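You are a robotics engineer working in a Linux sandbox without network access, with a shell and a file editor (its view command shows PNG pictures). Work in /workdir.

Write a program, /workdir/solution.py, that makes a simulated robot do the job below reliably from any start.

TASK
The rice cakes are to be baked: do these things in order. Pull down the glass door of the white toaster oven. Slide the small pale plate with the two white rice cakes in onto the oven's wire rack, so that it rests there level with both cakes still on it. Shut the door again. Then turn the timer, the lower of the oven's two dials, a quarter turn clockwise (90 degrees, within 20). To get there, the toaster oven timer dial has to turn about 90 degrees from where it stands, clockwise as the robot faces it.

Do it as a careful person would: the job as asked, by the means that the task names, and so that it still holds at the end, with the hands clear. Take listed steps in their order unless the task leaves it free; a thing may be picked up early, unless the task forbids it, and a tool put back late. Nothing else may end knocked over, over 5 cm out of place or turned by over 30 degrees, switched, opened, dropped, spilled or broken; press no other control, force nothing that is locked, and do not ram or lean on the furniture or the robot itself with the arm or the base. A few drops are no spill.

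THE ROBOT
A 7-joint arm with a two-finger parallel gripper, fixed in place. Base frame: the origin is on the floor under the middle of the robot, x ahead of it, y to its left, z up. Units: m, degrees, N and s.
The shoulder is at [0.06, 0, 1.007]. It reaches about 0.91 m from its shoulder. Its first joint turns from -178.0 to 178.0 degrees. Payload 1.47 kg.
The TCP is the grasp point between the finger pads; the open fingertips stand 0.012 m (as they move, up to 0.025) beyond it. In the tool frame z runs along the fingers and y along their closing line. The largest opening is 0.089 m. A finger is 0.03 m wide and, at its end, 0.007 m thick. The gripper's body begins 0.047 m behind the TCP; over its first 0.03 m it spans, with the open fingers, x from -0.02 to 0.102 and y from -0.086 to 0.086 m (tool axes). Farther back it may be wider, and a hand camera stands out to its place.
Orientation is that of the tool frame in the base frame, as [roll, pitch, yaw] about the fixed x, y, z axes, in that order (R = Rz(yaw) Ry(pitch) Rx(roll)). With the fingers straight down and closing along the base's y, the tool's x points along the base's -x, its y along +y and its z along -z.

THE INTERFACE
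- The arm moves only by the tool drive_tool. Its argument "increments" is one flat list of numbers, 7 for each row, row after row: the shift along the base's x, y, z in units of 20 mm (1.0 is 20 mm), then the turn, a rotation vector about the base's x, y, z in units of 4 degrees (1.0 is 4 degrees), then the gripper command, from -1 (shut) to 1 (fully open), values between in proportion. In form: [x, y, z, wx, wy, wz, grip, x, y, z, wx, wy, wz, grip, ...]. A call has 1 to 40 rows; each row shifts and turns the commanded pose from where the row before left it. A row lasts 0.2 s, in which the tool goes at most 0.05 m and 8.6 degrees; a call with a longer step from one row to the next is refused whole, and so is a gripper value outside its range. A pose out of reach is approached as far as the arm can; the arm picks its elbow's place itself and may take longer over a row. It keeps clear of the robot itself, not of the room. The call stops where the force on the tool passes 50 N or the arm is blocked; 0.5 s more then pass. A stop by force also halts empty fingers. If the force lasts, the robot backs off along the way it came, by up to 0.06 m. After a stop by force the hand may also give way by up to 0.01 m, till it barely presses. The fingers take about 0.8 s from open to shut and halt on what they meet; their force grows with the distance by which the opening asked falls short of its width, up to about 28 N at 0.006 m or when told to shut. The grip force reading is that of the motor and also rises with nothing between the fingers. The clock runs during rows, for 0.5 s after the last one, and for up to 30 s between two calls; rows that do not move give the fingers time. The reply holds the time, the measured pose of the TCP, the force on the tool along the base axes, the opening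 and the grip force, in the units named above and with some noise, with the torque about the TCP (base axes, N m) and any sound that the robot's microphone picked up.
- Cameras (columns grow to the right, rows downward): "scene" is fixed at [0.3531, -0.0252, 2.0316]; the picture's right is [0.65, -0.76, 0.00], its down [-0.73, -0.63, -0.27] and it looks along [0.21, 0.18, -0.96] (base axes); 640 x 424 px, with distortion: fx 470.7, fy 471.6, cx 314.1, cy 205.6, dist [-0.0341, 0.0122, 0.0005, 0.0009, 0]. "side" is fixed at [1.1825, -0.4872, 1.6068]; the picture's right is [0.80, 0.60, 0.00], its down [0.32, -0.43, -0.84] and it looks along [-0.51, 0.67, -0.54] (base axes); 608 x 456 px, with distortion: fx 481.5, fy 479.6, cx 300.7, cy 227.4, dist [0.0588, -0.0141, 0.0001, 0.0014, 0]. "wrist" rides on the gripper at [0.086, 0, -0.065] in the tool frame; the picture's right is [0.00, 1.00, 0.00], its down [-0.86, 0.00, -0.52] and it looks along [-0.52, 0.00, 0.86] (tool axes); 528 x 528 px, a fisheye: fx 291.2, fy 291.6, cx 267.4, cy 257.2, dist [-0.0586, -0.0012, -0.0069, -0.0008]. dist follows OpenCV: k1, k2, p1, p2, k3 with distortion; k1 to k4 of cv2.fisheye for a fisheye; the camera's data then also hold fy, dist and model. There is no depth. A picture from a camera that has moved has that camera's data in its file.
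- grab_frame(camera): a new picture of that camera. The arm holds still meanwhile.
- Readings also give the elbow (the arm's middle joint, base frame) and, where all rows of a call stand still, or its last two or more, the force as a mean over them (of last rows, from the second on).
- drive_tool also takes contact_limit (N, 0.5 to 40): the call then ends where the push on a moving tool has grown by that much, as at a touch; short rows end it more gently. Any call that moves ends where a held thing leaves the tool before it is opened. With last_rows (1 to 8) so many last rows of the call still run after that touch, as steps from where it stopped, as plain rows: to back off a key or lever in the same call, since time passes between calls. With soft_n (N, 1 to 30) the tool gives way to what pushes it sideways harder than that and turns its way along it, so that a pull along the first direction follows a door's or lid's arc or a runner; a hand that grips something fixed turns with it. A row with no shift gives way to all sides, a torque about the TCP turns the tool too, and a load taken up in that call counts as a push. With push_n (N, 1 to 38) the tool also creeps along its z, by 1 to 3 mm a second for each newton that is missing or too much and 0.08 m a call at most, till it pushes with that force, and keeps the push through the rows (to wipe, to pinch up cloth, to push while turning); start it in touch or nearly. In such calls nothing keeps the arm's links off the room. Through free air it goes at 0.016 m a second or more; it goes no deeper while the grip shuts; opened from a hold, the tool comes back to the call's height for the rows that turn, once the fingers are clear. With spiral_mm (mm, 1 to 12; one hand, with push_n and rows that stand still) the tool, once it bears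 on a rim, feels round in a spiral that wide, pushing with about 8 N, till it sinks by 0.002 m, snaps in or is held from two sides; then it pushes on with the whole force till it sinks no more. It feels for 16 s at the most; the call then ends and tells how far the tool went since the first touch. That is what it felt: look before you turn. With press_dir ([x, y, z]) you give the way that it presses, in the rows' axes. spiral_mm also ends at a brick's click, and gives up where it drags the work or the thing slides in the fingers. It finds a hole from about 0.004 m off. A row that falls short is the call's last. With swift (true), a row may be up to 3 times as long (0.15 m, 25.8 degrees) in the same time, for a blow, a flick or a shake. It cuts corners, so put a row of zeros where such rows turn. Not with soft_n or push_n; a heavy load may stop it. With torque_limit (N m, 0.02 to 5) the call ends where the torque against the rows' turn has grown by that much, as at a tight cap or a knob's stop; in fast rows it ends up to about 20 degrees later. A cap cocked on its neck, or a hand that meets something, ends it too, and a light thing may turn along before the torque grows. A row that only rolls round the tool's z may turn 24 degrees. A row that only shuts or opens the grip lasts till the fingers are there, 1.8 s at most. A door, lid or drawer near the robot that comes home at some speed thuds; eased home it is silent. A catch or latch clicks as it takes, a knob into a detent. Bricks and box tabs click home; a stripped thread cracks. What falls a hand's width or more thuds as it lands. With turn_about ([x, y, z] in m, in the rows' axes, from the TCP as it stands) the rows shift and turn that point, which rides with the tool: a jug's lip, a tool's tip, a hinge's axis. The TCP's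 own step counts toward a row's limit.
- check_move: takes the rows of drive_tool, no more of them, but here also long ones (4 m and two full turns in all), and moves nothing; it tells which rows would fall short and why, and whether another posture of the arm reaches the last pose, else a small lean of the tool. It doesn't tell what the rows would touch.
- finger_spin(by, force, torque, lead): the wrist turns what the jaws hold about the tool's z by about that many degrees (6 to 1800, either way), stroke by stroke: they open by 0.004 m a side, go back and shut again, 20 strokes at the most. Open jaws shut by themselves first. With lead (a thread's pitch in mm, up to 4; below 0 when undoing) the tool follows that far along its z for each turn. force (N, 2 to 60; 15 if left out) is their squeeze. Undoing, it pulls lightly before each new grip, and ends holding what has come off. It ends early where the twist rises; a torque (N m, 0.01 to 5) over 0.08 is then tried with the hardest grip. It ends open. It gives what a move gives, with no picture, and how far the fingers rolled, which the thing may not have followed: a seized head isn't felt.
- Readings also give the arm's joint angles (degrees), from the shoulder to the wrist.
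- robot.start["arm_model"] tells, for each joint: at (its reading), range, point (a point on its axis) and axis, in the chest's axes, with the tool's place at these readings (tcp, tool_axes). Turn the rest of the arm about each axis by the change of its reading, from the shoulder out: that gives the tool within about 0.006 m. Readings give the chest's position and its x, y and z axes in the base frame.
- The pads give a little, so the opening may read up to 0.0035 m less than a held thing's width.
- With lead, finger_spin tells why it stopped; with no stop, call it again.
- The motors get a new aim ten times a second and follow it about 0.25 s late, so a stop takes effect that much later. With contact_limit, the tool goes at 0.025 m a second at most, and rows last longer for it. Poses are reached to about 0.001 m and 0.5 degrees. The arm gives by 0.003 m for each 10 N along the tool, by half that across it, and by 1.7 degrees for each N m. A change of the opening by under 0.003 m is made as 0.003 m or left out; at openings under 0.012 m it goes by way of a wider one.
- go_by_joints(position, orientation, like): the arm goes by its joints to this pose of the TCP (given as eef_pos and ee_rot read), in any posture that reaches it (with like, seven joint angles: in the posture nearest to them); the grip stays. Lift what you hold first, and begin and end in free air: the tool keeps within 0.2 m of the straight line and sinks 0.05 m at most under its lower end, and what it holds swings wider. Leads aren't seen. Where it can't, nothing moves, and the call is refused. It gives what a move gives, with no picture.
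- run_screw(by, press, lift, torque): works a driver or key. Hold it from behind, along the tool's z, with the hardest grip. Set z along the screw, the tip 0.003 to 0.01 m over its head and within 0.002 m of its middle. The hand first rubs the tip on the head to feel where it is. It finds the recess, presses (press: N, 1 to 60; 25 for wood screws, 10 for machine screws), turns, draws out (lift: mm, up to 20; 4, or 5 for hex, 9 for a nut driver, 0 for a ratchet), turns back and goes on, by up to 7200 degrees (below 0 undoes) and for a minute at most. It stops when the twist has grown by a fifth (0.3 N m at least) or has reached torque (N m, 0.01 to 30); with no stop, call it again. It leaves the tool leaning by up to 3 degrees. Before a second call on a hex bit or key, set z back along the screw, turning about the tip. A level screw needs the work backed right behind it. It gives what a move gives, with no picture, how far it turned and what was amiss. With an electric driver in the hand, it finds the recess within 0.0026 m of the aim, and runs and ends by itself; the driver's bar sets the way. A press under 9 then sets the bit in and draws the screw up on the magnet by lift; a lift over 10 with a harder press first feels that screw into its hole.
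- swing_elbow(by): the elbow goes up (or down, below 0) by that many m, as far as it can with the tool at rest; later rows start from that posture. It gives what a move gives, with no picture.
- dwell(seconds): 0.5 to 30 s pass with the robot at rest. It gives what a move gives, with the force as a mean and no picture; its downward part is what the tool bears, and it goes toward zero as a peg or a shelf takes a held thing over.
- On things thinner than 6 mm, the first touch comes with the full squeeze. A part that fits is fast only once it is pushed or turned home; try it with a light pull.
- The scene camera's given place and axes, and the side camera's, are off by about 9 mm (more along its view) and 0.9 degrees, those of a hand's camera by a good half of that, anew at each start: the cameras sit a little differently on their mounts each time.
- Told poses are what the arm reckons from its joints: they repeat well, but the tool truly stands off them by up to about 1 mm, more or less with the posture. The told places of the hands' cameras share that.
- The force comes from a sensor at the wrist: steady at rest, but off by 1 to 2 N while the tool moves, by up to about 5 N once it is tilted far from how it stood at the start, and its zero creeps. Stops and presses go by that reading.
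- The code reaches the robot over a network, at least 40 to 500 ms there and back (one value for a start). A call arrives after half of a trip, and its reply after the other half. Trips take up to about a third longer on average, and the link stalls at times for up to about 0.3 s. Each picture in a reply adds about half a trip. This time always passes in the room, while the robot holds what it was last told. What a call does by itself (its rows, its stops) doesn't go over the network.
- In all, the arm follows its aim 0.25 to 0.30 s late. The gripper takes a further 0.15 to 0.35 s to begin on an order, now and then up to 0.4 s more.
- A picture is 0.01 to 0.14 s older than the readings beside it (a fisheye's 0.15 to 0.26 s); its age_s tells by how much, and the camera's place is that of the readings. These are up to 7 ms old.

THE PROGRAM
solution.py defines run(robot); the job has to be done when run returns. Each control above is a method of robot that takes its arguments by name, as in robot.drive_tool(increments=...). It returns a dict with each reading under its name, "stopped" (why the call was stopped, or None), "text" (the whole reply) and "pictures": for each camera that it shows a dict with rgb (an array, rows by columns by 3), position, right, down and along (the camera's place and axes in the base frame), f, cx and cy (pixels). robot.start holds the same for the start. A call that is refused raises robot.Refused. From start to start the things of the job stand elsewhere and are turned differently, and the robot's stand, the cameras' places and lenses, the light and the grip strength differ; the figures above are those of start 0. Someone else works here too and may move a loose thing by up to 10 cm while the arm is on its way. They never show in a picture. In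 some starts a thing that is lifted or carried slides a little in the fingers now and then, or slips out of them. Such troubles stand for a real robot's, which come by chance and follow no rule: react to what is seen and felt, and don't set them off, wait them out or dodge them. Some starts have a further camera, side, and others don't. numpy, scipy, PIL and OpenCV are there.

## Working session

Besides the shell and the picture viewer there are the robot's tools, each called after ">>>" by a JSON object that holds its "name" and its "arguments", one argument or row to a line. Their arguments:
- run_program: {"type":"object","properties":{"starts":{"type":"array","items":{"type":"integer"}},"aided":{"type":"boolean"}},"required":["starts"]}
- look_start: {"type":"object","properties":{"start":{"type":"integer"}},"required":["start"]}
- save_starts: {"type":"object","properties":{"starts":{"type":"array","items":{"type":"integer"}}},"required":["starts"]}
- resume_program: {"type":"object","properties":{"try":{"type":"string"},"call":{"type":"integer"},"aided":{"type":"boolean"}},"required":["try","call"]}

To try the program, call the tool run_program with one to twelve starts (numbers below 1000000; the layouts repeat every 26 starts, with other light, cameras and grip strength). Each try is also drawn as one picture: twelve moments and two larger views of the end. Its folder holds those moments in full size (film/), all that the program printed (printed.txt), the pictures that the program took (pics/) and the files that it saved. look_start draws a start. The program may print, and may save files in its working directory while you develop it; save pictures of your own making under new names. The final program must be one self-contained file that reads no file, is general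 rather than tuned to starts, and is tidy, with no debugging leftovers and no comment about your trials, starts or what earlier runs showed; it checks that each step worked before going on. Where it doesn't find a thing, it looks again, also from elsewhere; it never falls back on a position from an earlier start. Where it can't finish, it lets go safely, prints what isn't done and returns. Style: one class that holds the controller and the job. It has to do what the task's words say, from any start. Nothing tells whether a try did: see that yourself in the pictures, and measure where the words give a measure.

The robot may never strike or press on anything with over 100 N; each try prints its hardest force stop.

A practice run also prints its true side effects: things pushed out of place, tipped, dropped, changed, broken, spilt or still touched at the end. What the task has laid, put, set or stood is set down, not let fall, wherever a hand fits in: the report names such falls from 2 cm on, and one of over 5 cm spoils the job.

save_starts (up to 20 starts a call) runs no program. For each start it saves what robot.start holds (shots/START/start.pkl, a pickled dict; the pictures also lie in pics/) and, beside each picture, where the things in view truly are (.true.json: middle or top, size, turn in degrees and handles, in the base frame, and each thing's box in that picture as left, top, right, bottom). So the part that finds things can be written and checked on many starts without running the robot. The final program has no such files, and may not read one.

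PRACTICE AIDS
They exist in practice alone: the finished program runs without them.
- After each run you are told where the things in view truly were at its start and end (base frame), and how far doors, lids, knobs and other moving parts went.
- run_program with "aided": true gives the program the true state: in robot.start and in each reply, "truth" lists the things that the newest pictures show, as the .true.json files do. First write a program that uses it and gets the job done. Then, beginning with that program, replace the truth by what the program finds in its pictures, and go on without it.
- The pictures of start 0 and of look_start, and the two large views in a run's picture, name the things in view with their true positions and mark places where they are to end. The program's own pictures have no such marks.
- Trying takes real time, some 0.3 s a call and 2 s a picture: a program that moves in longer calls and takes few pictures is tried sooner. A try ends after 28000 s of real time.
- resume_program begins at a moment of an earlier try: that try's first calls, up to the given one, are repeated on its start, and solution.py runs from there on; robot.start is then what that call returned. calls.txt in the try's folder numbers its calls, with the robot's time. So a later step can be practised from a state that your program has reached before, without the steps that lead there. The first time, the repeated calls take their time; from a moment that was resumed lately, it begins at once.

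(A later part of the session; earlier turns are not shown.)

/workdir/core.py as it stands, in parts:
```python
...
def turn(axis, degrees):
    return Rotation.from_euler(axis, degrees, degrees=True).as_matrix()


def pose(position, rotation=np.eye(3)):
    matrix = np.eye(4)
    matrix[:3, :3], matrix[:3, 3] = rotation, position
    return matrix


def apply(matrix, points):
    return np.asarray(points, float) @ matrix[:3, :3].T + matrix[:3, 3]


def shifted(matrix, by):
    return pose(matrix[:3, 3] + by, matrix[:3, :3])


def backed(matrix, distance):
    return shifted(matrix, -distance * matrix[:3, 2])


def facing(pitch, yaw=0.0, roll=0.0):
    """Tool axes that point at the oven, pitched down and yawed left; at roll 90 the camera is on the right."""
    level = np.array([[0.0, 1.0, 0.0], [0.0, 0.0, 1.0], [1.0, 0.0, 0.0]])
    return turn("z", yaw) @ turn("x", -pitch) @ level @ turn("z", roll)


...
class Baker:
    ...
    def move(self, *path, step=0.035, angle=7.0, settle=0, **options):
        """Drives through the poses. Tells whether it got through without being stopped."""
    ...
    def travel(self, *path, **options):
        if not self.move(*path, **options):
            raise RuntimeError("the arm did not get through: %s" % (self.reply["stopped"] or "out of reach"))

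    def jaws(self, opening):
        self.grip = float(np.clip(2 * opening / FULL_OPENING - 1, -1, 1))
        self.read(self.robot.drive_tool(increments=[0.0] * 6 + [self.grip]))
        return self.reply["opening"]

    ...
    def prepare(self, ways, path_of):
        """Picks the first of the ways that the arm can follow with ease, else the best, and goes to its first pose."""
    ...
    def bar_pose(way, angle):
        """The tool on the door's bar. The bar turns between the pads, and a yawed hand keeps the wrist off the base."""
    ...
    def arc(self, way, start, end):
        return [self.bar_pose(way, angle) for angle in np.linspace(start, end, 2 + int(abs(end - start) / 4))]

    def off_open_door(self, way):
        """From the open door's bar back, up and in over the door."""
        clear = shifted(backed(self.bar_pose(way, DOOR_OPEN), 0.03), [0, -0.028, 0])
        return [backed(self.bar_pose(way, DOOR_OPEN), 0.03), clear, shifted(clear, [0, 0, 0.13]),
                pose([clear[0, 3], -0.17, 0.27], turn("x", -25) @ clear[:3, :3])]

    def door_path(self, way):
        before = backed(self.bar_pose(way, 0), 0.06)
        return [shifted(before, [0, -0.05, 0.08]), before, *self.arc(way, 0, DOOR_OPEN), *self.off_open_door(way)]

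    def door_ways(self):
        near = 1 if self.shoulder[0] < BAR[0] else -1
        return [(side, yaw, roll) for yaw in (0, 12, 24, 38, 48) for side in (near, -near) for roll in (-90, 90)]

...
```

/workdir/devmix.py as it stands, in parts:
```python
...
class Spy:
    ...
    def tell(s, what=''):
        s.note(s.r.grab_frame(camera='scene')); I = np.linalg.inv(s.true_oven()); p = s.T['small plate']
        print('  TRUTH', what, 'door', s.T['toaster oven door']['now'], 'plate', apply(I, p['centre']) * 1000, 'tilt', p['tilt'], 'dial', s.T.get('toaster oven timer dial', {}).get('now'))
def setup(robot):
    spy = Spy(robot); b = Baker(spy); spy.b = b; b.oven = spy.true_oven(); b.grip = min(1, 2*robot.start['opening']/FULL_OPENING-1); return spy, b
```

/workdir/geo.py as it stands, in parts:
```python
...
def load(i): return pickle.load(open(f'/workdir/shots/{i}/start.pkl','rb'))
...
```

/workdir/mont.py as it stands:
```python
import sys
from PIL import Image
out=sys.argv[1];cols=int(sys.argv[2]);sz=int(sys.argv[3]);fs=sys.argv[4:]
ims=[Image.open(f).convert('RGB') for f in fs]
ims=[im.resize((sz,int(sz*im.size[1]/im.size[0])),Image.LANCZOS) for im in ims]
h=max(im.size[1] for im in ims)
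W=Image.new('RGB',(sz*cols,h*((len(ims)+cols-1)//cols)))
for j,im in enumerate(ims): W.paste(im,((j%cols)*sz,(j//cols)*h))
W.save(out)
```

View /workdir/pics/m1.png

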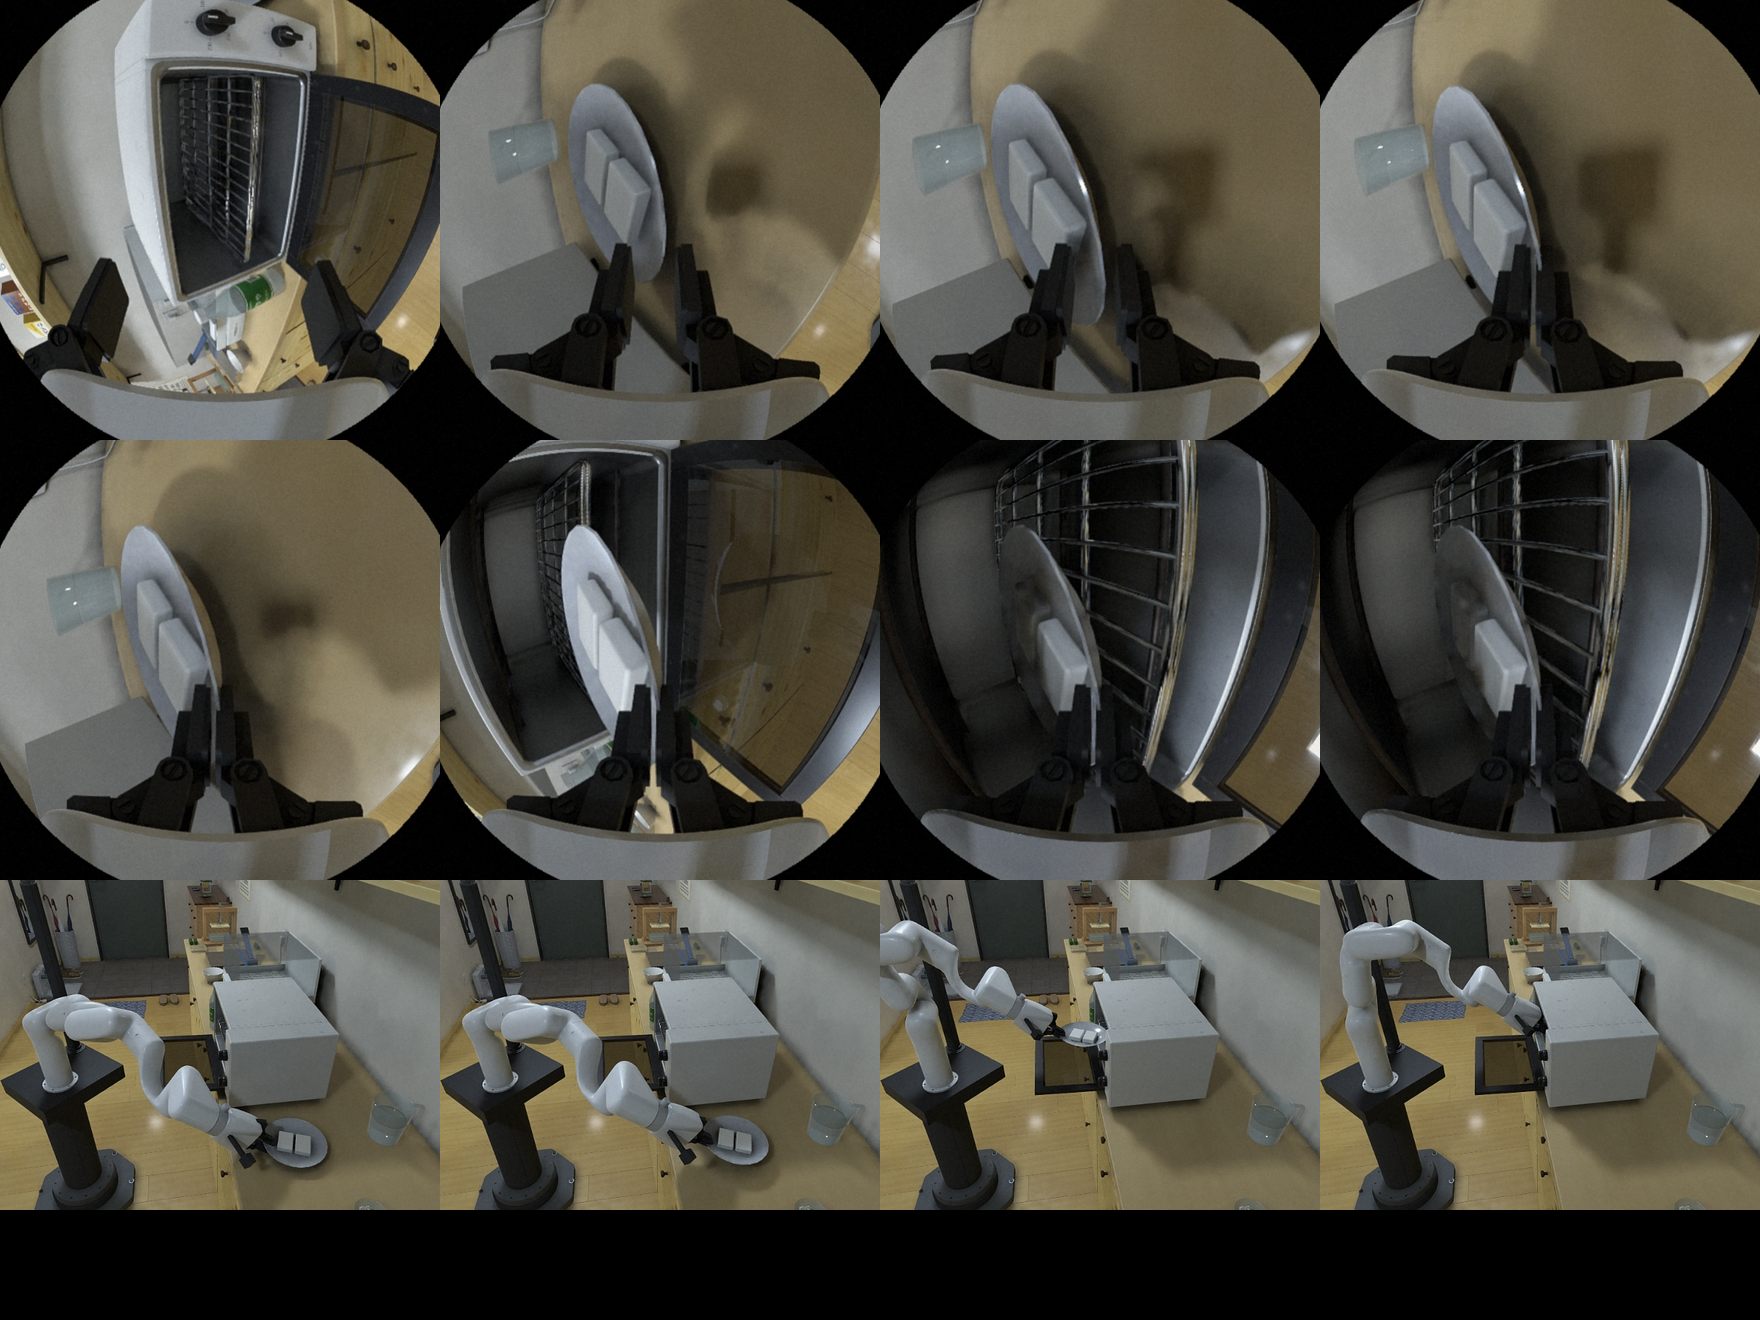

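```bash
cd /workdir; cat > body.py <<'E'
def rim_pose(foot, yaw, roll, pitch=34.0, lift=0.0):
    rim = foot + turn("z", yaw) @ [0, -0.083, 0.0225]
    up = turn("z", yaw) @ turn("x", -pitch) @ [0, 0, 1]
    return backed(pose(rim + lift * up, facing(pitch, yaw, roll)), 0.0245 - 0.019)
def dial_pose(way, angle):
    pitch, roll = way
    return backed(pose([0.171,-0.016,0.09], turn("y", angle) @ facing(pitch, 0, roll)), 0.0245)
def run(robot):
    spy,b=setup(robot); b.door_is_down=True
    spy.tell(); I=np.linalg.inv(b.oven)
    c=apply(I,spy.T['small plate']['centre'])*[1,1,0]
    def path(way):
        y,yc,roll=way
        g=rim_pose(c,y,roll,37,0.005)
        return [shifted(backed(g,0.05),[0,0,0.08]),backed(g,0.04),g,rim_pose(c+[0.01,0,0.02],y,roll),
          rim_pose(np.array([c[0]+0.01,-0.14,0.122]),yc,roll),rim_pose(np.array([-0.042,-0.14,0.122]),yc,roll),rim_pose(np.array([-0.042,-0.05,0.122]),0,roll),
          rim_pose(np.array([-0.042,0.12,0.122]),0,roll)]
    way=b.prepare([(y,yc,r) for y in (0,-15,-30) for yc in (0,-20,20) for r in (90,)],path); P=path(way)
    b.jaws(0.02)
    b.travel(P[1])
    b.move(P[2],step=0.005,contact_limit=4)
    b.jaws(0); spy.tell('shut')
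    b.move(P[3],step=0.005,settle=3); spy.tell('lifted')
    b.move(*P[4:7],step=0.02,settle=3); spy.tell('front')
    b.move(P[7],step=0.005,contact_limit=4); spy.tell('in'); spy.grab_frame(camera='wrist')
    b.move(shifted(P[7],[0,0,-0.016]),step=0.001,contact_limit=3); spy.tell('down')
    b.jaws(0.014); spy.tell('open')
    h=b.here; b.move(shifted(h,[0,0,0.003]),shifted(h,[0,-0.02,0.011]),shifted(h,[0,-0.06,0.011]),step=0.004); spy.tell('out'); spy.grab_frame(camera='wrist')
    b.move(shifted(h,[0,-0.14,0.1])); spy.grab_frame(camera='wrist')
    way=b.prepare(b.door_ways(),lambda w:b.door_path(w)[::-1])
    b.jaws(0.028); off=b.off_open_door(way)[::-1]
    b.travel(*off[1:3]); spy.grab_frame(camera='wrist'); b.travel(off[3],b.bar_pose(way,88),step=0.008); b.jaws(0.02)
    b.travel(*b.arc(way,88,20),step=0.01); b.jaws(0)
    for a,c in ((20,8),(8,4),(4,2),(2,1),(1,0),(0,-0.4),(-0.4,-0.8)):
        b.travel(*b.arc(way,a,c),step=0.003,settle=2); spy.tell(str(c))
    b.jaws(0.034); b.travel(backed(b.bar_pose(way,0),0.06)); spy.tell('let go'); spy.grab_frame(camera='wrist')
    b.travel(b.door_path(way)[0])
    b.door_is_down=False
    def dpath(w): return [shifted(dial_pose(w,0),[0,-0.08,0.03]),shifted(dial_pose(w,0),[0,-0.03,0])]+[dial_pose(w,a) for a in range(0,91,10)]+[shifted(dial_pose(w,90),[0,-0.06,0])]
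    way=b.prepare([(p,r) for p in (0,20,35) for r in (0,180)],dpath); P=dpath(way)
    b.jaws(0.025); b.travel(P[1]); spy.grab_frame(camera='wrist')
    b.move(shifted(P[2],[0,0.01,0]),step=0.002,contact_limit=3); spy.grab_frame(camera='wrist');
    h=b.here; dn=h[1,3]-P[2][1,3]-0.002; print('dn',dn)
    P=[shifted(p,[0,dn,0]) for p in P]; b.travel(P[2]); b.jaws(0); spy.grab_frame(camera='wrist'); spy.tell()
    for k in (5,8,11):
        b.travel(*P[k-2:k+1],angle=4,settle=2); spy.tell()
    b.jaws(0.025); b.travel(P[-1]); spy.grab_frame(camera='wrist'); spy.tell()
    spy.dwell(seconds=30); spy.tell(); spy.grab_frame(camera='wrist')
E
cat core.py devmix.py body.py > solution.py
```

```text
(no output)
```

>>> {"name": "resume_program", "arguments": {
  "try": "007_start0",
  "call": 44,
  "aided": true
}}

```text
start 0: the program ran to its end; ended at 223 s after 91 calls; force stops 0; side effects: none; picture: runs/010_start0/film.png
truly, at the start (base frame, m): toaster oven door middle [0.564, 0.336, 0.988], turned to -0.0 degrees (shut 0.0, open 88.0); small plate middle [0.951, 0.156, 0.862], turned -157.0 degrees; toaster oven timer dial middle [0.703, 0.178, 0.94], turned to 0.0 degrees (shut 0.0, open 270.0); bottle cap middle [0.403, 0.545, 1.045], turned -45.0 degrees; empty tea bottle middle [0.403, 0.545, 0.95], turned -45.0 degrees
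truly, at the end (base frame, m): toaster oven door middle [0.564, 0.336, 0.988], turned to -0.0 degrees (shut 0.0, open 88.0); small plate middle [0.645, 0.42, 0.975], turned -156.0 degrees; toaster oven timer dial middle [0.703, 0.178, 0.94], turned to 86.6 degrees (shut 0.0, open 270.0); toaster oven temperature dial middle [0.703, 0.178, 1.035], turned to 0.0 degrees (shut 0.0, open 270.0); hard rice cake middle [0.626, 0.412, 0.975], turned -156.0 degrees; hard rice cake middle [0.668, 0.43, 0.975], turned -156.0 degrees; seasoning drawer middle [0.849, 0.256, 0.718], slid to 0.0 (shut 0.0, open 0.328)
truly, parts that move: toaster oven door turns from 0 (shut) to 88 (open) degrees: -0 at the start, -0 to 88 on the way, -0 at the end; toaster oven timer dial turns from 0 (shut) to 270 (open) degrees: 0 at the start, 0 to 89.9 on the way, 86.6 at the end; toaster oven temperature dial turns from 0 (shut) to 270 (open) degrees: 0 at the start, 0 to 0 on the way, 0 at the end; seasoning drawer slides from 0 (shut) to 328 (open) mm: 0 at the start, 0 to 0 on the way, 0 at the end; kitchen timer minute key slides from 0 (shut) to 2 (open) mm: -0 at the start, -0 to -0 on the way, -0 at the end; rice cooker stop button slides from 0 (shut) to 2 (open) mm: -0 at the start, -0 to -0 on the way, -0 at the end; kitchen timer seconds key slides from 0 (shut) to 2 (open) mm: -0 at the start, -0 to -0 on the way, -0 at the end; lunch box drawer slides from 0 (shut) to 328 (open) mm: 0 at the start, 0 to 0 on the way, 0 at the end
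.py:430: UserWarning: Gimbal lock detected. Setting third angle to zero since it is not possible to uniquely determine all angles.
  way=b.prepare([(p,r) for p in (0,20,35) for r in (0,180)],dpath); P=dpath(way)
50 run:go_by t=172.0 L=[ 172.  -121.1  120.7] F=[-0.3 -0.1  0.1] T=[-0.7  0.7 -5. ] o=33.9 q=[100, -97, -90, 140, 15, -15, -110] 
52 run:drive t=173.1 L=[ 171.8 -121.   120.7] F=[-0.4 -0.1  0. ] T=[ 2.1  0.7 -7. ] o=25.2 q=[100, -97, -90, 140, 15, -15, -110] mean force: [-0.24, 0.42, 0.01]
53 run:drive t=174.2 L=[171.8 -70.4  89.5] F=[-0.6  0.4  0. ] T=[-0.7  0.7 -9. ] o=25.2 q=[110, -102, -92, 131, 11, -17, -112] 
55 run:drive t=178.1 L=[171.9 -43.1  90.5] F=[-0.6 -0.4  0.2] T=[ -2.8  -0.  -10. ] o=25.2 q=[116, -102, -91, 127, 10, -18, -112] stopped in row 16: the force on the tool changed by as much as was asked; the commanded pose now lies on the row's line, as far along as the tool got
dn -0.004562802974260793
57 run:drive t=179.0 L=[170.4 -45.   89.3] F=[-0.1  0.1  0. ] T=[ 0.  0. -2.] o=25.2 q=[115, -103, -91, 127, 10, -18, -112] 
58 run:drive t=180.2 L=[171.1 -45.   89.3] F=[1.6 0.7 1. ] T=[  1.4  -4.2 -10. ] o=8.8 q=[116, -103, -91, 127, 10, -18, -112] mean force: [0.42, -0.01, 0.29]
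  TRUTH  door -0.0 plate [-41. 116. 125.] tilt 0 dial 0.0
60 run:drive t=183.3 L=[170.8 -45.   89.4] F=[ 0.4 -0.   0.3] T=[ 29.7  -5.7 -18. ] o=8.8 q=[116, -105, -88, 126, 23, -19, -95] mean force: [-0.14, 0.08, 0.57]
  TRUTH  door -0.0 plate [-41. 116. 125.] tilt 0 dial 30.1
61 run:drive t=186.2 L=[170.6 -45.   89.7] F=[-1.3 -0.1  0.1] T=[ 31.1 -11.3 -54. ] o=8.8 q=[116, -108, -84, 125, 36, -20, -79] mean force: [-0.62, 0.6, 0.25]
  TRUTH  door -0.0 plate [-41. 116. 125.] tilt 0 dial 60.2
62 run:drive t=189.2 L=[170.5 -44.9  89.8] F=[-1.1  0.7  0.2] T=[  4.9  -2.1 -62. ] o=8.8 q=[118, -112, -79, 121, 51, -23, -66] mean force: [-0.23, 0.33, 0.21]
  TRUTH  door -0.0 plate [-41. 116. 125.] tilt 0 dial 89.9
63 run:drive t=190.5 L=[170.6 -44.8  89.7] F=[-0.5  0.4  0.4] T=[-5.7 -0.  -7. ] o=24.8 q=[118, -112, -79, 121, 51, -23, -66] mean force: [-0.26, 0.44, 0.23]
64 run:drive t=191.5 L=[ 170.  -104.5   89.5] F=[-0.4  0.3 -0.1] T=[ 3.5 -0.7 -7. ] o=24.8 q=[105, -109, -83, 131, 56, -19, -67] 
  TRUTH  door -0.0 plate [-41. 116. 125.] tilt 0 dial 89.7
66 run:dwell t=222.4 L=[ 170.4 -104.5   89.6] F=[-0.4 -0.1  0.1] T=[-1.4 -0.  -4. ] o=24.8 q=[105, -108, -83, 130, 56, -19, -67] mean force: [-0.24, 0.42, 0.02]
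  TRUTH  door -0.0 plate [-41. 116. 125.] tilt 0 dial 86.6
```

```bash
cd /workdir; D=$(ls -d runs/* | tail -1); grep -v go_by $D/printed.txt | cut -c1-250 | sed 's/ q=\[[^]]*\]//'
```

```text
  TRUTH  door 88.0 plate [362.  145.7  12. ] tilt 0 dial 0.0
   PLAN (0, 0, 90) 1.0 1 [143.4 -81.7 -89.6  58.9 -58.2  46.5  58.5]
6 run:drive t=72.0 L=[361.5  21.4 139.8] F=[-0.4  0.5 -0.2] T=[-2.1 -2.1 -4. ] o=20.3 mean force: [0.1, 0.23, 0.02]
7 run:drive t=74.1 L=[362.4  29.8  53.7] F=[-0.3  0.4  0.1] T=[-3.5 -2.1 -2. ] o=20.3 
8 run:drive t=76.3 L=[361.7  61.4  29.9] F=[-1.  -1.   1.9] T=[ 0.   2.8 -1. ] o=20.3 
9 run:drive t=77.9 L=[362.3  61.4  29.7] F=[0.4 0.7 1.3] T=[15.6 19.8 -9. ] o=3.2 mean force: [0.43, 0.32, 1.0]
  TRUTH shut door 88.0 plate [362.  145.7  12. ] tilt 0 dial 0.0
10 run:drive t=80.1 L=[371.9  57.6  44.4] F=[-0.2  0.1 -3.5] T=[-27.6  -0.7  -1. ] o=3.2 mean force: [0.06, 0.01, -3.19]
  TRUTH lifted door 88.0 plate [371.2 142.1  28. ] tilt 1 dial 0.0
11 run:drive t=88.9 L=[ -41.6 -172.8  147.1] F=[-0.1 -0.2 -3.3] T=[-28.3  -0.    0. ] o=3.2 
12 run:drive t=91.3 L=[ -41.  -137.6  147.9] F=[-0.2 -0.1 -3.7] T=[-24.   -1.4  -2. ] o=3.2 mean force: [0.03, 0.28, -3.38]
  TRUTH front door 88.0 plate [-41.7 -53.  131. ] tilt 1 dial 0.0
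13 run:drive t=98.9 L=[-40.4  30.8 147.7] F=[-0.1 -0.  -3.1] T=[-30.4  -2.1   0. ] o=3.2 
  TRUTH in door 88.0 plate [-41. 116. 131.] tilt 1 dial 0.0
15 run:drive t=101.9 L=[-41.   30.7 141.1] F=[-0.4 -0.1 -0.7] T=[-19.8   5.7  -4. ] o=3.2 stopped in row 11: the force on the tool changed by as much as was asked; the commanded pose now lies on the row's line, a
  TRUTH down door 88.0 plate [-41. 116. 126.] tilt 1 dial 0.0
16 run:drive t=103.3 L=[-40.9  30.9 141.3] F=[-0.1  0.1  0.4] T=[-6.4 -0.7 -1. ] o=14.0 mean force: [-0.09, 0.11, -0.16]
  TRUTH open door 88.0 plate [-41. 116. 125.] tilt 0 dial 0.0
17 run:drive t=107.4 L=[-41.2 -28.5 152.1] F=[-0.1  0.2  0. ] T=[-2.1  0.7 -1. ] o=14.0 
  TRUTH out door 88.0 plate [-41. 116. 125.] tilt 0 dial 0.0
19 run:drive t=109.9 L=[ -40.8 -108.   240.2] F=[0.3 0.3 0.1] T=[-2.1  2.1  4. ] o=14.0 
   PLAN (1, 0, -90) 0.93 1 [ 94.1 -47.4 -48.5 123.8 129.6 -33.2 109.6]
27 run:drive t=119.7 L=[  17.9 -169.6  269.7] F=[-0.2  0.1 -0.1] T=[ 1.4 -1.4 -3. ] o=28.0 mean force: [-0.03, 0.23, 0.02]
28 run:drive t=122.5 L=[  18.1 -272.9  -11.2] F=[-0.1  0.1  0.2] T=[-2.1  0.7  0. ] o=28.0 
30 run:drive t=124.9 L=[  18.1 -215.5  -14. ] F=[-0.3  0.1  0.2] T=[-1.4 -0.  -3. ] o=28.0 
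31 run:drive t=126.1 L=[  18.4 -215.4  -14.1] F=[-0.4  0.1  0.2] T=[-2.8 -1.4 -5. ] o=19.9 mean force: [-0.26, 0.42, 0.22]
32 run:drive t=134.1 L=[  18.4 -117.8  204.2] F=[-0.2 -0.5 -0.7] T=[ 0.7 -0.7  2. ] o=19.9 
33 run:drive t=136.1 L=[  18.4 -117.4  203.4] F=[0.5 2.8 0. ] T=[ 0.7 -6.4  1. ] o=11.5 mean force: [0.73, 0.6, -0.18]
34 run:drive t=140.6 L=[ 18.3 -79.1 223.4] F=[ 0.4  2.1 -9.8] T=[-11.3  -5.7  -1. ] o=11.5 mean force: [1.64, 1.37, -8.91]
  TRUTH 8 door 8.1 plate [-41. 116. 125.] tilt 0 dial 0.0
35 run:drive t=143.1 L=[ 18.4 -65.2 228.2] F=[ 0.4  2.3 -9.2] T=[-17.   -2.8   1. ] o=11.2 mean force: [2.06, 1.43, -9.1]
  TRUTH 4 door 4.1 plate [-41. 116. 125.] tilt 0 dial 0.0
36 run:drive t=145.1 L=[ 18.2 -57.1 230.5] F=[ 0.8  2.2 -7.6] T=[-21.2  -2.8   6. ] o=11.5 mean force: [2.08, 0.96, -8.12]
  TRUTH 2 door 1.7 plate [-41. 116. 125.] tilt 0 dial 0.0
37 run:drive t=146.8 L=[ 18.2 -51.2 232.1] F=[ 1.1  9.3 -8.2] T=[ -0.7 -12.  -40. ] o=11.5 mean force: [7.73, 5.58, -8.2] heard: click
  TRUTH 1 door 0.1 plate [-41. 116. 125.] tilt 0 dial 0.0
38 run:drive t=148.7 L=[ 18.2 -51.1 232.2] F=[-0.3 -2.1 -7.5] T=[-26.9   4.2   2. ] o=11.5 mean force: [-0.53, -0.38, -7.61]
  TRUTH 0 door -0.0 plate [-41. 116. 125.] tilt 0 dial 0.0
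39 run:drive t=150.3 L=[ 18.2 -51.1 232.2] F=[-0.6 -4.8 -8. ] T=[-14.8  14.8  50. ] o=11.5 mean force: [-3.59, -2.4, -8.01]
  TRUTH -0.4 door -0.0 plate [-41. 116. 125.] tilt 0 dial 0.0
40 run:drive t=151.8 L=[ 18.2 -51.1 232.2] F=[ -3.  -10.1  -6.7] T=[-17.  -42.4 -31. ] o=11.5 mean force: [-8.16, -5.49, -6.9]
  TRUTH -0.8 door -0.0 plate [-41. 116. 125.] tilt 0 dial 0.0
41 run:drive t=154.9 L=[ 18.3 -51.3 231.3] F=[-0.2 -0.1  0.1] T=[-0.7 -0.7 -2. ] o=33.9 mean force: [-0.23, 0.14, -1.09]
42 run:drive t=155.9 L=[  18.5 -102.5  261.7] F=[ 0.2  0.1 -0.3] T=[4.2 1.4 2. ] o=33.9 
  TRUTH let go door -0.0 plate [-41. 116. 125.] tilt 0 dial 0.0
44 run:drive t=157.4 L=[  17.7 -153.1  342.3] F=[ 0.4 -0.2  0.2] T=[-1.4  2.8  3. ] o=33.9 
   PLAN (0, 0) 1.0 1 [ 115.9  -64.3 -122.   126.   -73.1  -40.4   -8.9]
solution.py:430: UserWarning: Gimbal lock detected. Setting third angle to zero since it is not possible to uniquely determine all angles.
  way=b.prepare([(p,r) for p in (0,20,35) for r in (0,180)],dpath); P=dpath(way)
52 run:drive t=173.1 L=[ 171.8 -121.   120.7] F=[-0.4 -0.1  0. ] T=[ 2.1  0.7 -7. ] o=25.2 mean force: [-0.24, 0.42, 0.01]
53 run:drive t=174.2 L=[171.8 -70.4  89.5] F=[-0.6  0.4  0. ] T=[-0.7  0.7 -9. ] o=25.2 
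55 run:drive t=178.1 L=[171.9 -43.1  90.5] F=[-0.6 -0.4  0.2] T=[ -2.8  -0.  -10. ] o=25.2 stopped in row 16: the force on the tool changed by as much as was asked; the commanded pose now lies on the row's line,
dn -0.004562802974260793
57 run:drive t=179.0 L=[170.4 -45.   89.3] F=[-0.1  0.1  0. ] T=[ 0.  0. -2.] o=25.2 
58 run:drive t=180.2 L=[171.1 -45.   89.3] F=[1.6 0.7 1. ] T=[  1.4  -4.2 -10. ] o=8.8 mean force: [0.42, -0.01, 0.29]
  TRUTH  door -0.0 plate [-41. 116. 125.] tilt 0 dial 0.0
60 run:drive t=183.3 L=[170.8 -45.   89.4] F=[ 0.4 -0.   0.3] T=[ 29.7  -5.7 -18. ] o=8.8 mean force: [-0.14, 0.08, 0.57]
  TRUTH  door -0.0 plate [-41. 116. 125.] tilt 0 dial 30.1
61 run:drive t=186.2 L=[170.6 -45.   89.7] F=[-1.3 -0.1  0.1] T=[ 31.1 -11.3 -54. ] o=8.8 mean force: [-0.62, 0.6, 0.25]
  TRUTH  door -0.0 plate [-41. 116. 125.] tilt 0 dial 60.2
62 run:drive t=189.2 L=[170.5 -44.9  89.8] F=[-1.1  0.7  0.2] T=[  4.9  -2.1 -62. ] o=8.8 mean force: [-0.23, 0.33, 0.21]
  TRUTH  door -0.0 plate [-41. 116. 125.] tilt 0 dial 89.9
63 run:drive t=190.5 L=[170.6 -44.8  89.7] F=[-0.5  0.4  0.4] T=[-5.7 -0.  -7. ] o=24.8 mean force: [-0.26, 0.44, 0.23]
64 run:drive t=191.5 L=[ 170.  -104.5   89.5] F=[-0.4  0.3 -0.1] T=[ 3.5 -0.7 -7. ] o=24.8 
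  TRUTH  door -0.0 plate [-41. 116. 125.] tilt 0 dial 89.7
66 run:dwell t=222.4 L=[ 170.4 -104.5   89.6] F=[-0.4 -0.1  0.1] T=[-1.4 -0.  -4. ] o=24.8 mean force: [-0.24, 0.42, 0.02]
  TRUTH  door -0.0 plate [-41. 116. 125.] tilt 0 dial 86.6
```

```bash
cd /workdir; F=""; for i in 1 3 5 4 9 6 13 14 8 12 16 18; do F="$F shots/$i/pics/000_scene.png"; done; python mont.py pics/m1.png 3 560 $F; F=""; for i in 1 3 5 4 9 6 13 14 8 12 16 18; do F="$F shots/$i/pics/000_wrist.png"; done; python mont.py pics/m2.png 4 400 $F
```

```text
(no output)
```

View /workdir/pics/m1.png

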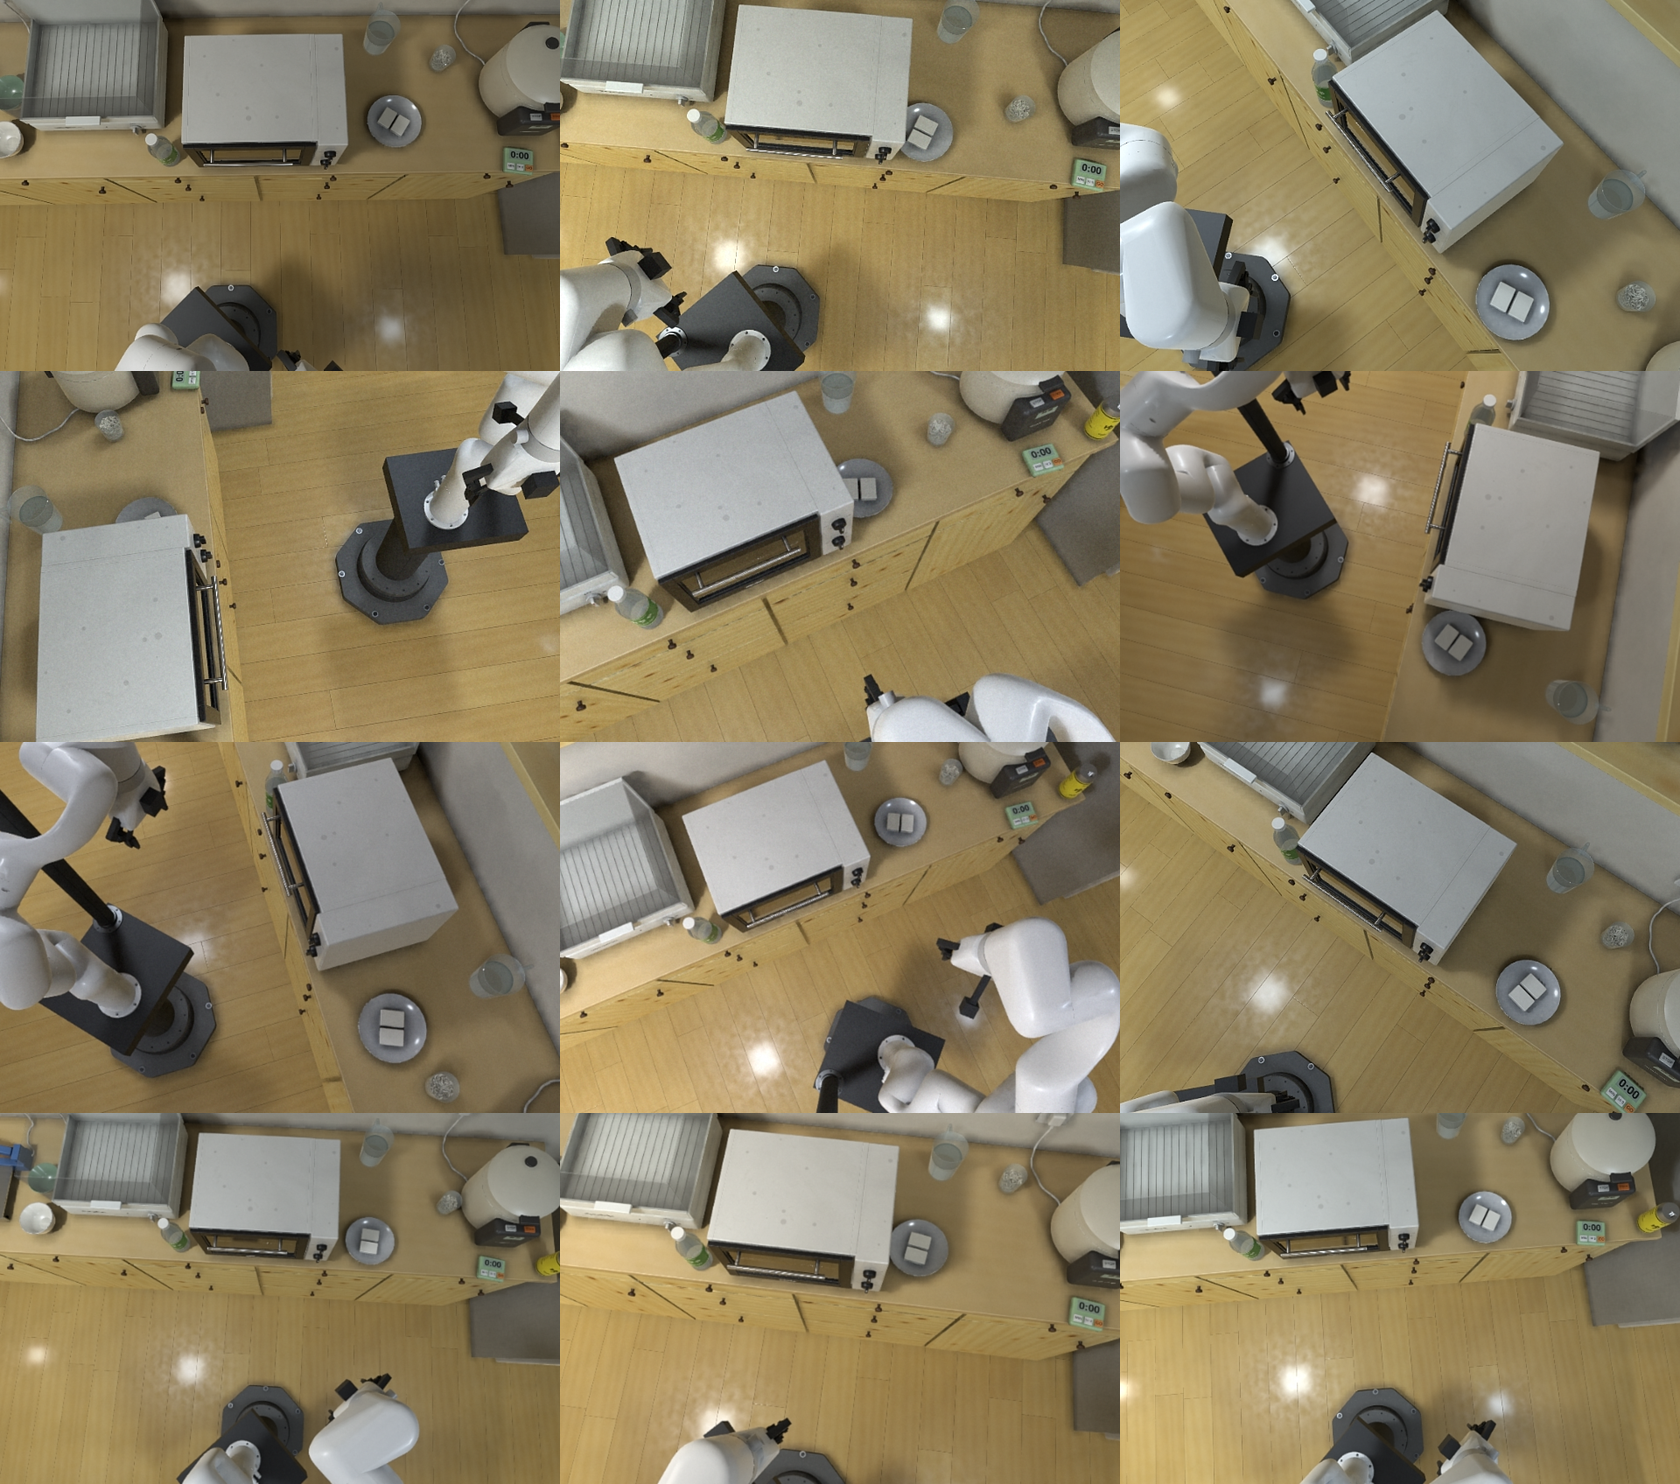

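View /workdir/pics/m2.png

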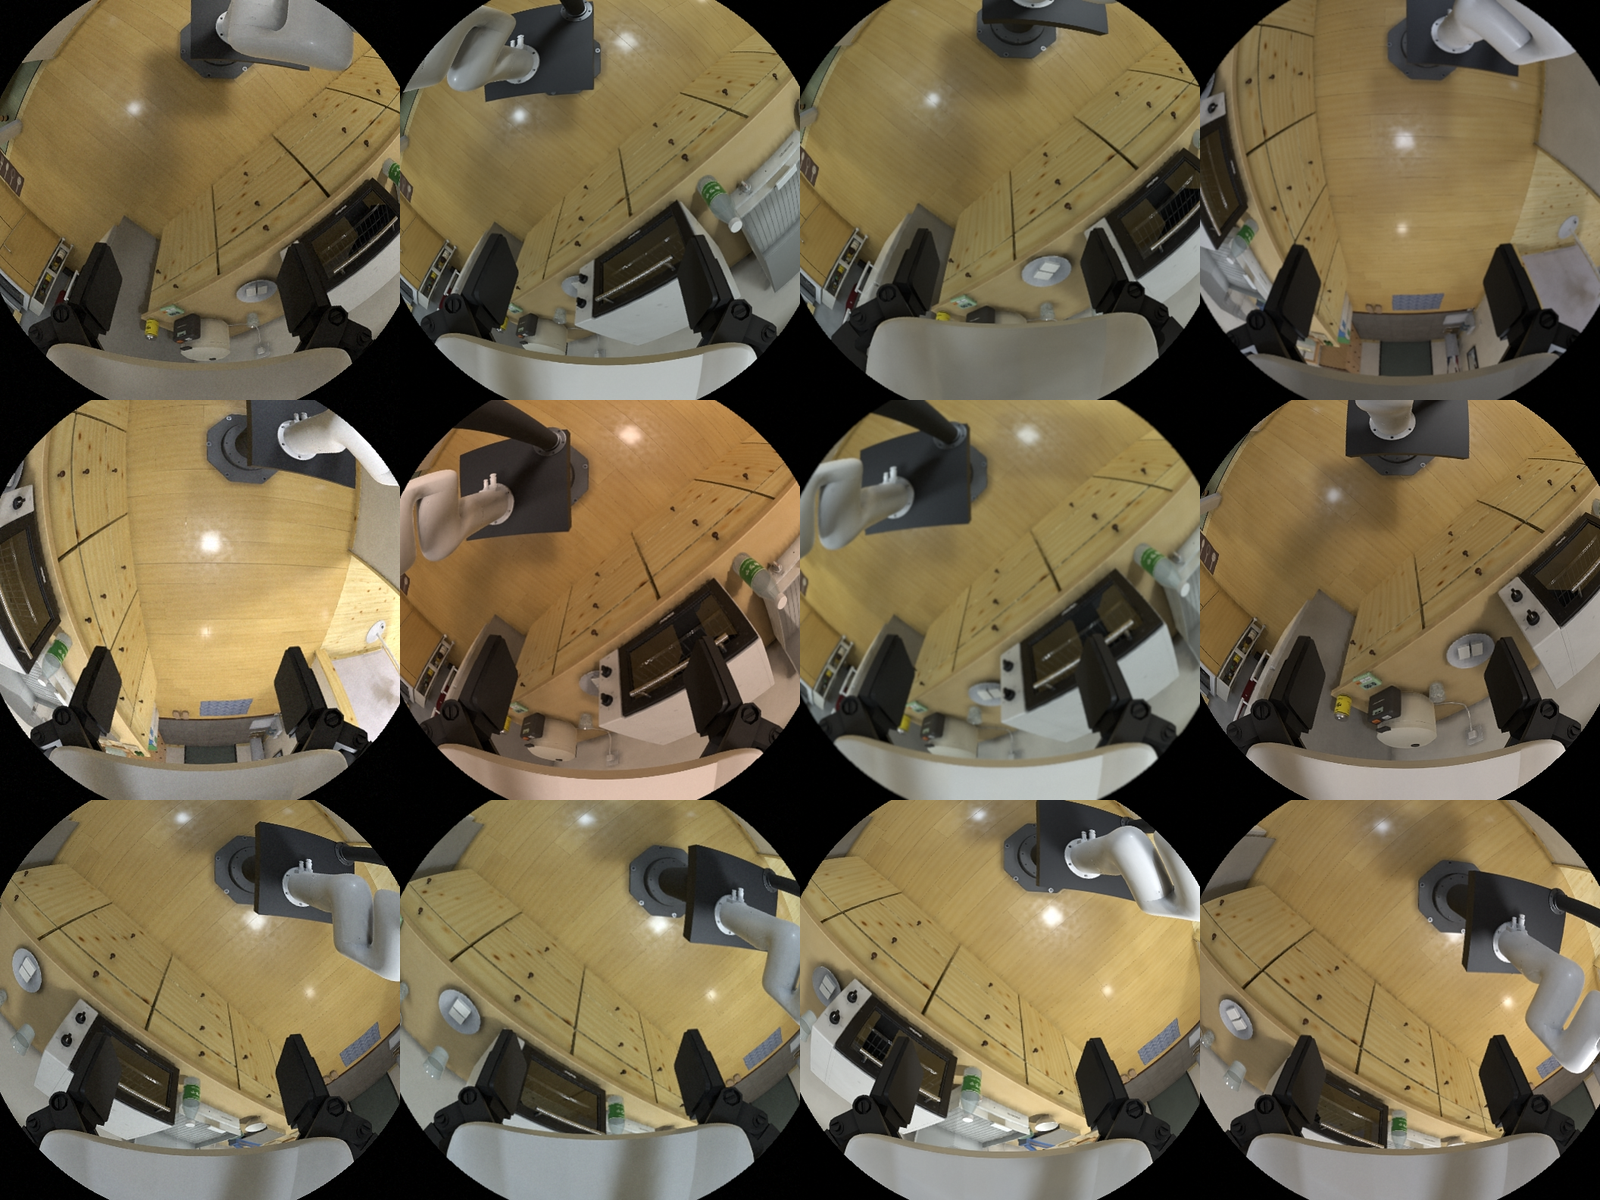

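```bash
cd /workdir; python - <<'E'
import pickle,numpy as np
for i in range(20):
    s=pickle.load(open(f'shots/{i}/start.pkl','rb'))
    print(i,np.round(s['eef_pos'],2),np.round(s['chest position'],3),[(k,p['rgb'].shape[:2],round(p['f']),p.get('model'),np.round(p['position'],2).tolist() if k=='scene' else '') for k,p in s['pictures'].items()])
print(s['pictures']['wrist'].keys(), s['pictures']['scene'].keys())
E
python mont.py pics/m1.png 3 528 $(ls runs/010_start0/pics/*_wrist.png | tail -9); ls runs/010_start0/pics/*_wrist.png
```

```text
0 [0.3  0.25 1.24] [0.    0.    1.007] [('scene', (424, 640), 471, 'radial', [0.35, -0.03, 2.03]), ('wrist', (528, 528), 291, 'fisheye', ''), ('side', (456, 608), 482, 'radial', '')]
1 [ 0.3  -0.1   1.29] [-0.     0.     1.007] [('scene', (424, 640), 469, 'radial', [0.41, 0.11, 2.09]), ('wrist', (528, 528), 291, 'fisheye', ''), ('side', (456, 608), 546, 'radial', '')]
2 [ 0.32 -0.05  1.3 ] [0.    0.    1.007] [('scene', (424, 640), 537, 'radial', [0.75, -0.12, 2.0]), ('wrist', (528, 528), 291, 'fisheye', ''), ('side', (456, 608), 607, 'radial', '')]
3 [0.21 0.24 1.31] [ 0.    -0.     1.007] [('scene', (424, 640), 475, 'radial', [0.49, 0.11, 2.04]), ('wrist', (528, 528), 291, 'fisheye', ''), ('side', (456, 608), 607, 'radial', '')]
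4 [ 0.29 -0.15  1.32] [-0.    -0.     1.007] [('scene', (424, 640), 560, 'radial', [0.6, -0.53, 2.03]), ('wrist', (528, 528), 291, 'fisheye', ''), ('side', (456, 608), 503, 'radial', '')]
5 [ 0.42 -0.07  1.24] [-0.    -0.     1.007] [('scene', (424, 640), 560, 'radial', [0.64, -0.09, 2.03]), ('wrist', (528, 528), 291, 'fisheye', ''), ('side', (456, 608), 402, 'radial', '')]
6 [0.08 0.31 1.27] [0.    0.    1.007] [('scene', (424, 640), 492, 'radial', [0.52, 0.2, 2.03]), ('wrist', (528, 528), 291, 'fisheye', ''), ('side', (456, 608), 559, 'radial', '')]
7 [0.19 0.34 1.24] [-0.    -0.     1.007] [('scene', (424, 640), 474, 'radial', [0.44, 0.15, 2.07]), ('wrist', (528, 528), 291, 'fisheye', ''), ('side', (456, 608), 607, 'radial', '')]
8 [ 0.14 -0.29  1.3 ] [-0.     0.     1.007] [('scene', (424, 640), 524, 'radial', [0.2, -0.53, 2.07]), ('wrist', (528, 528), 291, 'fisheye', ''), ('side', (456, 608), 583, 'radial', '')]
9 [ 0.29 -0.26  1.24] [-0.     0.     1.007] [('scene', (424, 640), 560, 'radial', [0.37, -0.29, 2.0]), ('wrist', (528, 528), 291, 'fisheye', ''), ('side', (456, 608), 453, 'radial', '')]
10 [ 0.37 -0.11  1.27] [ 0.    -0.     1.007] [('scene', (424, 640), 446, 'radial', [0.75, -0.09, 2.0]), ('wrist', (528, 528), 291, 'fisheye', ''), ('side', (456, 608), 441, 'radial', '')]
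11 [ 0.31 -0.08  1.28] [-0.     0.     1.007] [('scene', (424, 640), 475, 'radial', [0.67, 0.05, 2.07]), ('wrist', (528, 528), 291, 'fisheye', ''), ('side', (456, 608), 458, 'radial', '')]
12 [ 0.07 -0.39  1.24] [0.    0.    1.007] [('scene', (424, 640), 392, 'radial', [0.26, -0.33, 2.0]), ('wrist', (528, 528), 291, 'fisheye', ''), ('side', (456, 608), 599, 'radial', '')]
13 [0.11 0.3  1.27] [0.    0.    1.007] [('scene', (424, 640), 535, 'radial', [0.56, 0.0, 2.05]), ('wrist', (528, 528), 291, 'fisheye', ''), ('side', (456, 608), 607, 'radial', '')]
14 [0.32 0.03 1.3 ] [0.    0.    1.007] [('scene', (424, 640), 454, 'radial', [0.16, 0.26, 2.07]), ('wrist', (528, 528), 291, 'fisheye', ''), ('side', (456, 608), 607, 'radial', '')]
15 [0.32 0.05 1.28] [-0.    -0.     1.007] [('scene', (424, 640), 560, 'radial', [0.37, 0.35, 2.02]), ('wrist', (528, 528), 291, 'fisheye', ''), ('side', (456, 608), 556, 'radial', '')]
16 [ 0.22 -0.23  1.28] [-0.     0.     1.007] [('scene', (424, 640), 504, 'radial', [0.19, -0.38, 2.03]), ('wrist', (528, 528), 291, 'fisheye', ''), ('side', (456, 608), 607, 'radial', '')]
17 [0.31 0.07 1.32] [0.    0.    1.007] [('scene', (424, 640), 513, 'radial', [0.13, 0.4, 2.01]), ('wrist', (528, 528), 291, 'fisheye', ''), ('side', (456, 608), 607, 'radial', '')]
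18 [-0.01 -0.32  1.24] [ 0.    -0.     1.007] [('scene', (424, 640), 447, 'radial', [0.22, -0.38, 2.09]), ('wrist', (528, 528), 291, 'fisheye', ''), ('side', (456, 608), 563, 'radial', '')]
19 [0.32 0.23 1.24] [ 0.    -0.     1.007] [('scene', (424, 640), 504, 'radial', [0.76, -0.08, 1.99]), ('wrist', (528, 528), 291, 'fisheye', ''), ('side', (456, 608), 607, 'radial', '')]
dict_keys(['position', 'right', 'down', 'along', 'f', 'cx', 'cy', 'fy', 'dist', 'model', 'age_s', 'rgb']) dict_keys(['position', 'right', 'down', 'along', 'f', 'cx', 'cy', 'fy', 'dist', 'model', 'age_s', 'rgb'])
runs/010_start0/pics/056_wrist.png
runs/010_start0/pics/080_wrist.png
runs/010_start0/pics/087_wrist.png
runs/010_start0/pics/089_wrist.png
runs/010_start0/pics/100_wrist.png
runs/010_start0/pics/124_wrist.png
runs/010_start0/pics/137_wrist.png
runs/010_start0/pics/139_wrist.png
runs/010_start0/pics/142_wrist.png
runs/010_start0/pics/152_wrist.png
runs/010_start0/pics/157_wrist.png
```

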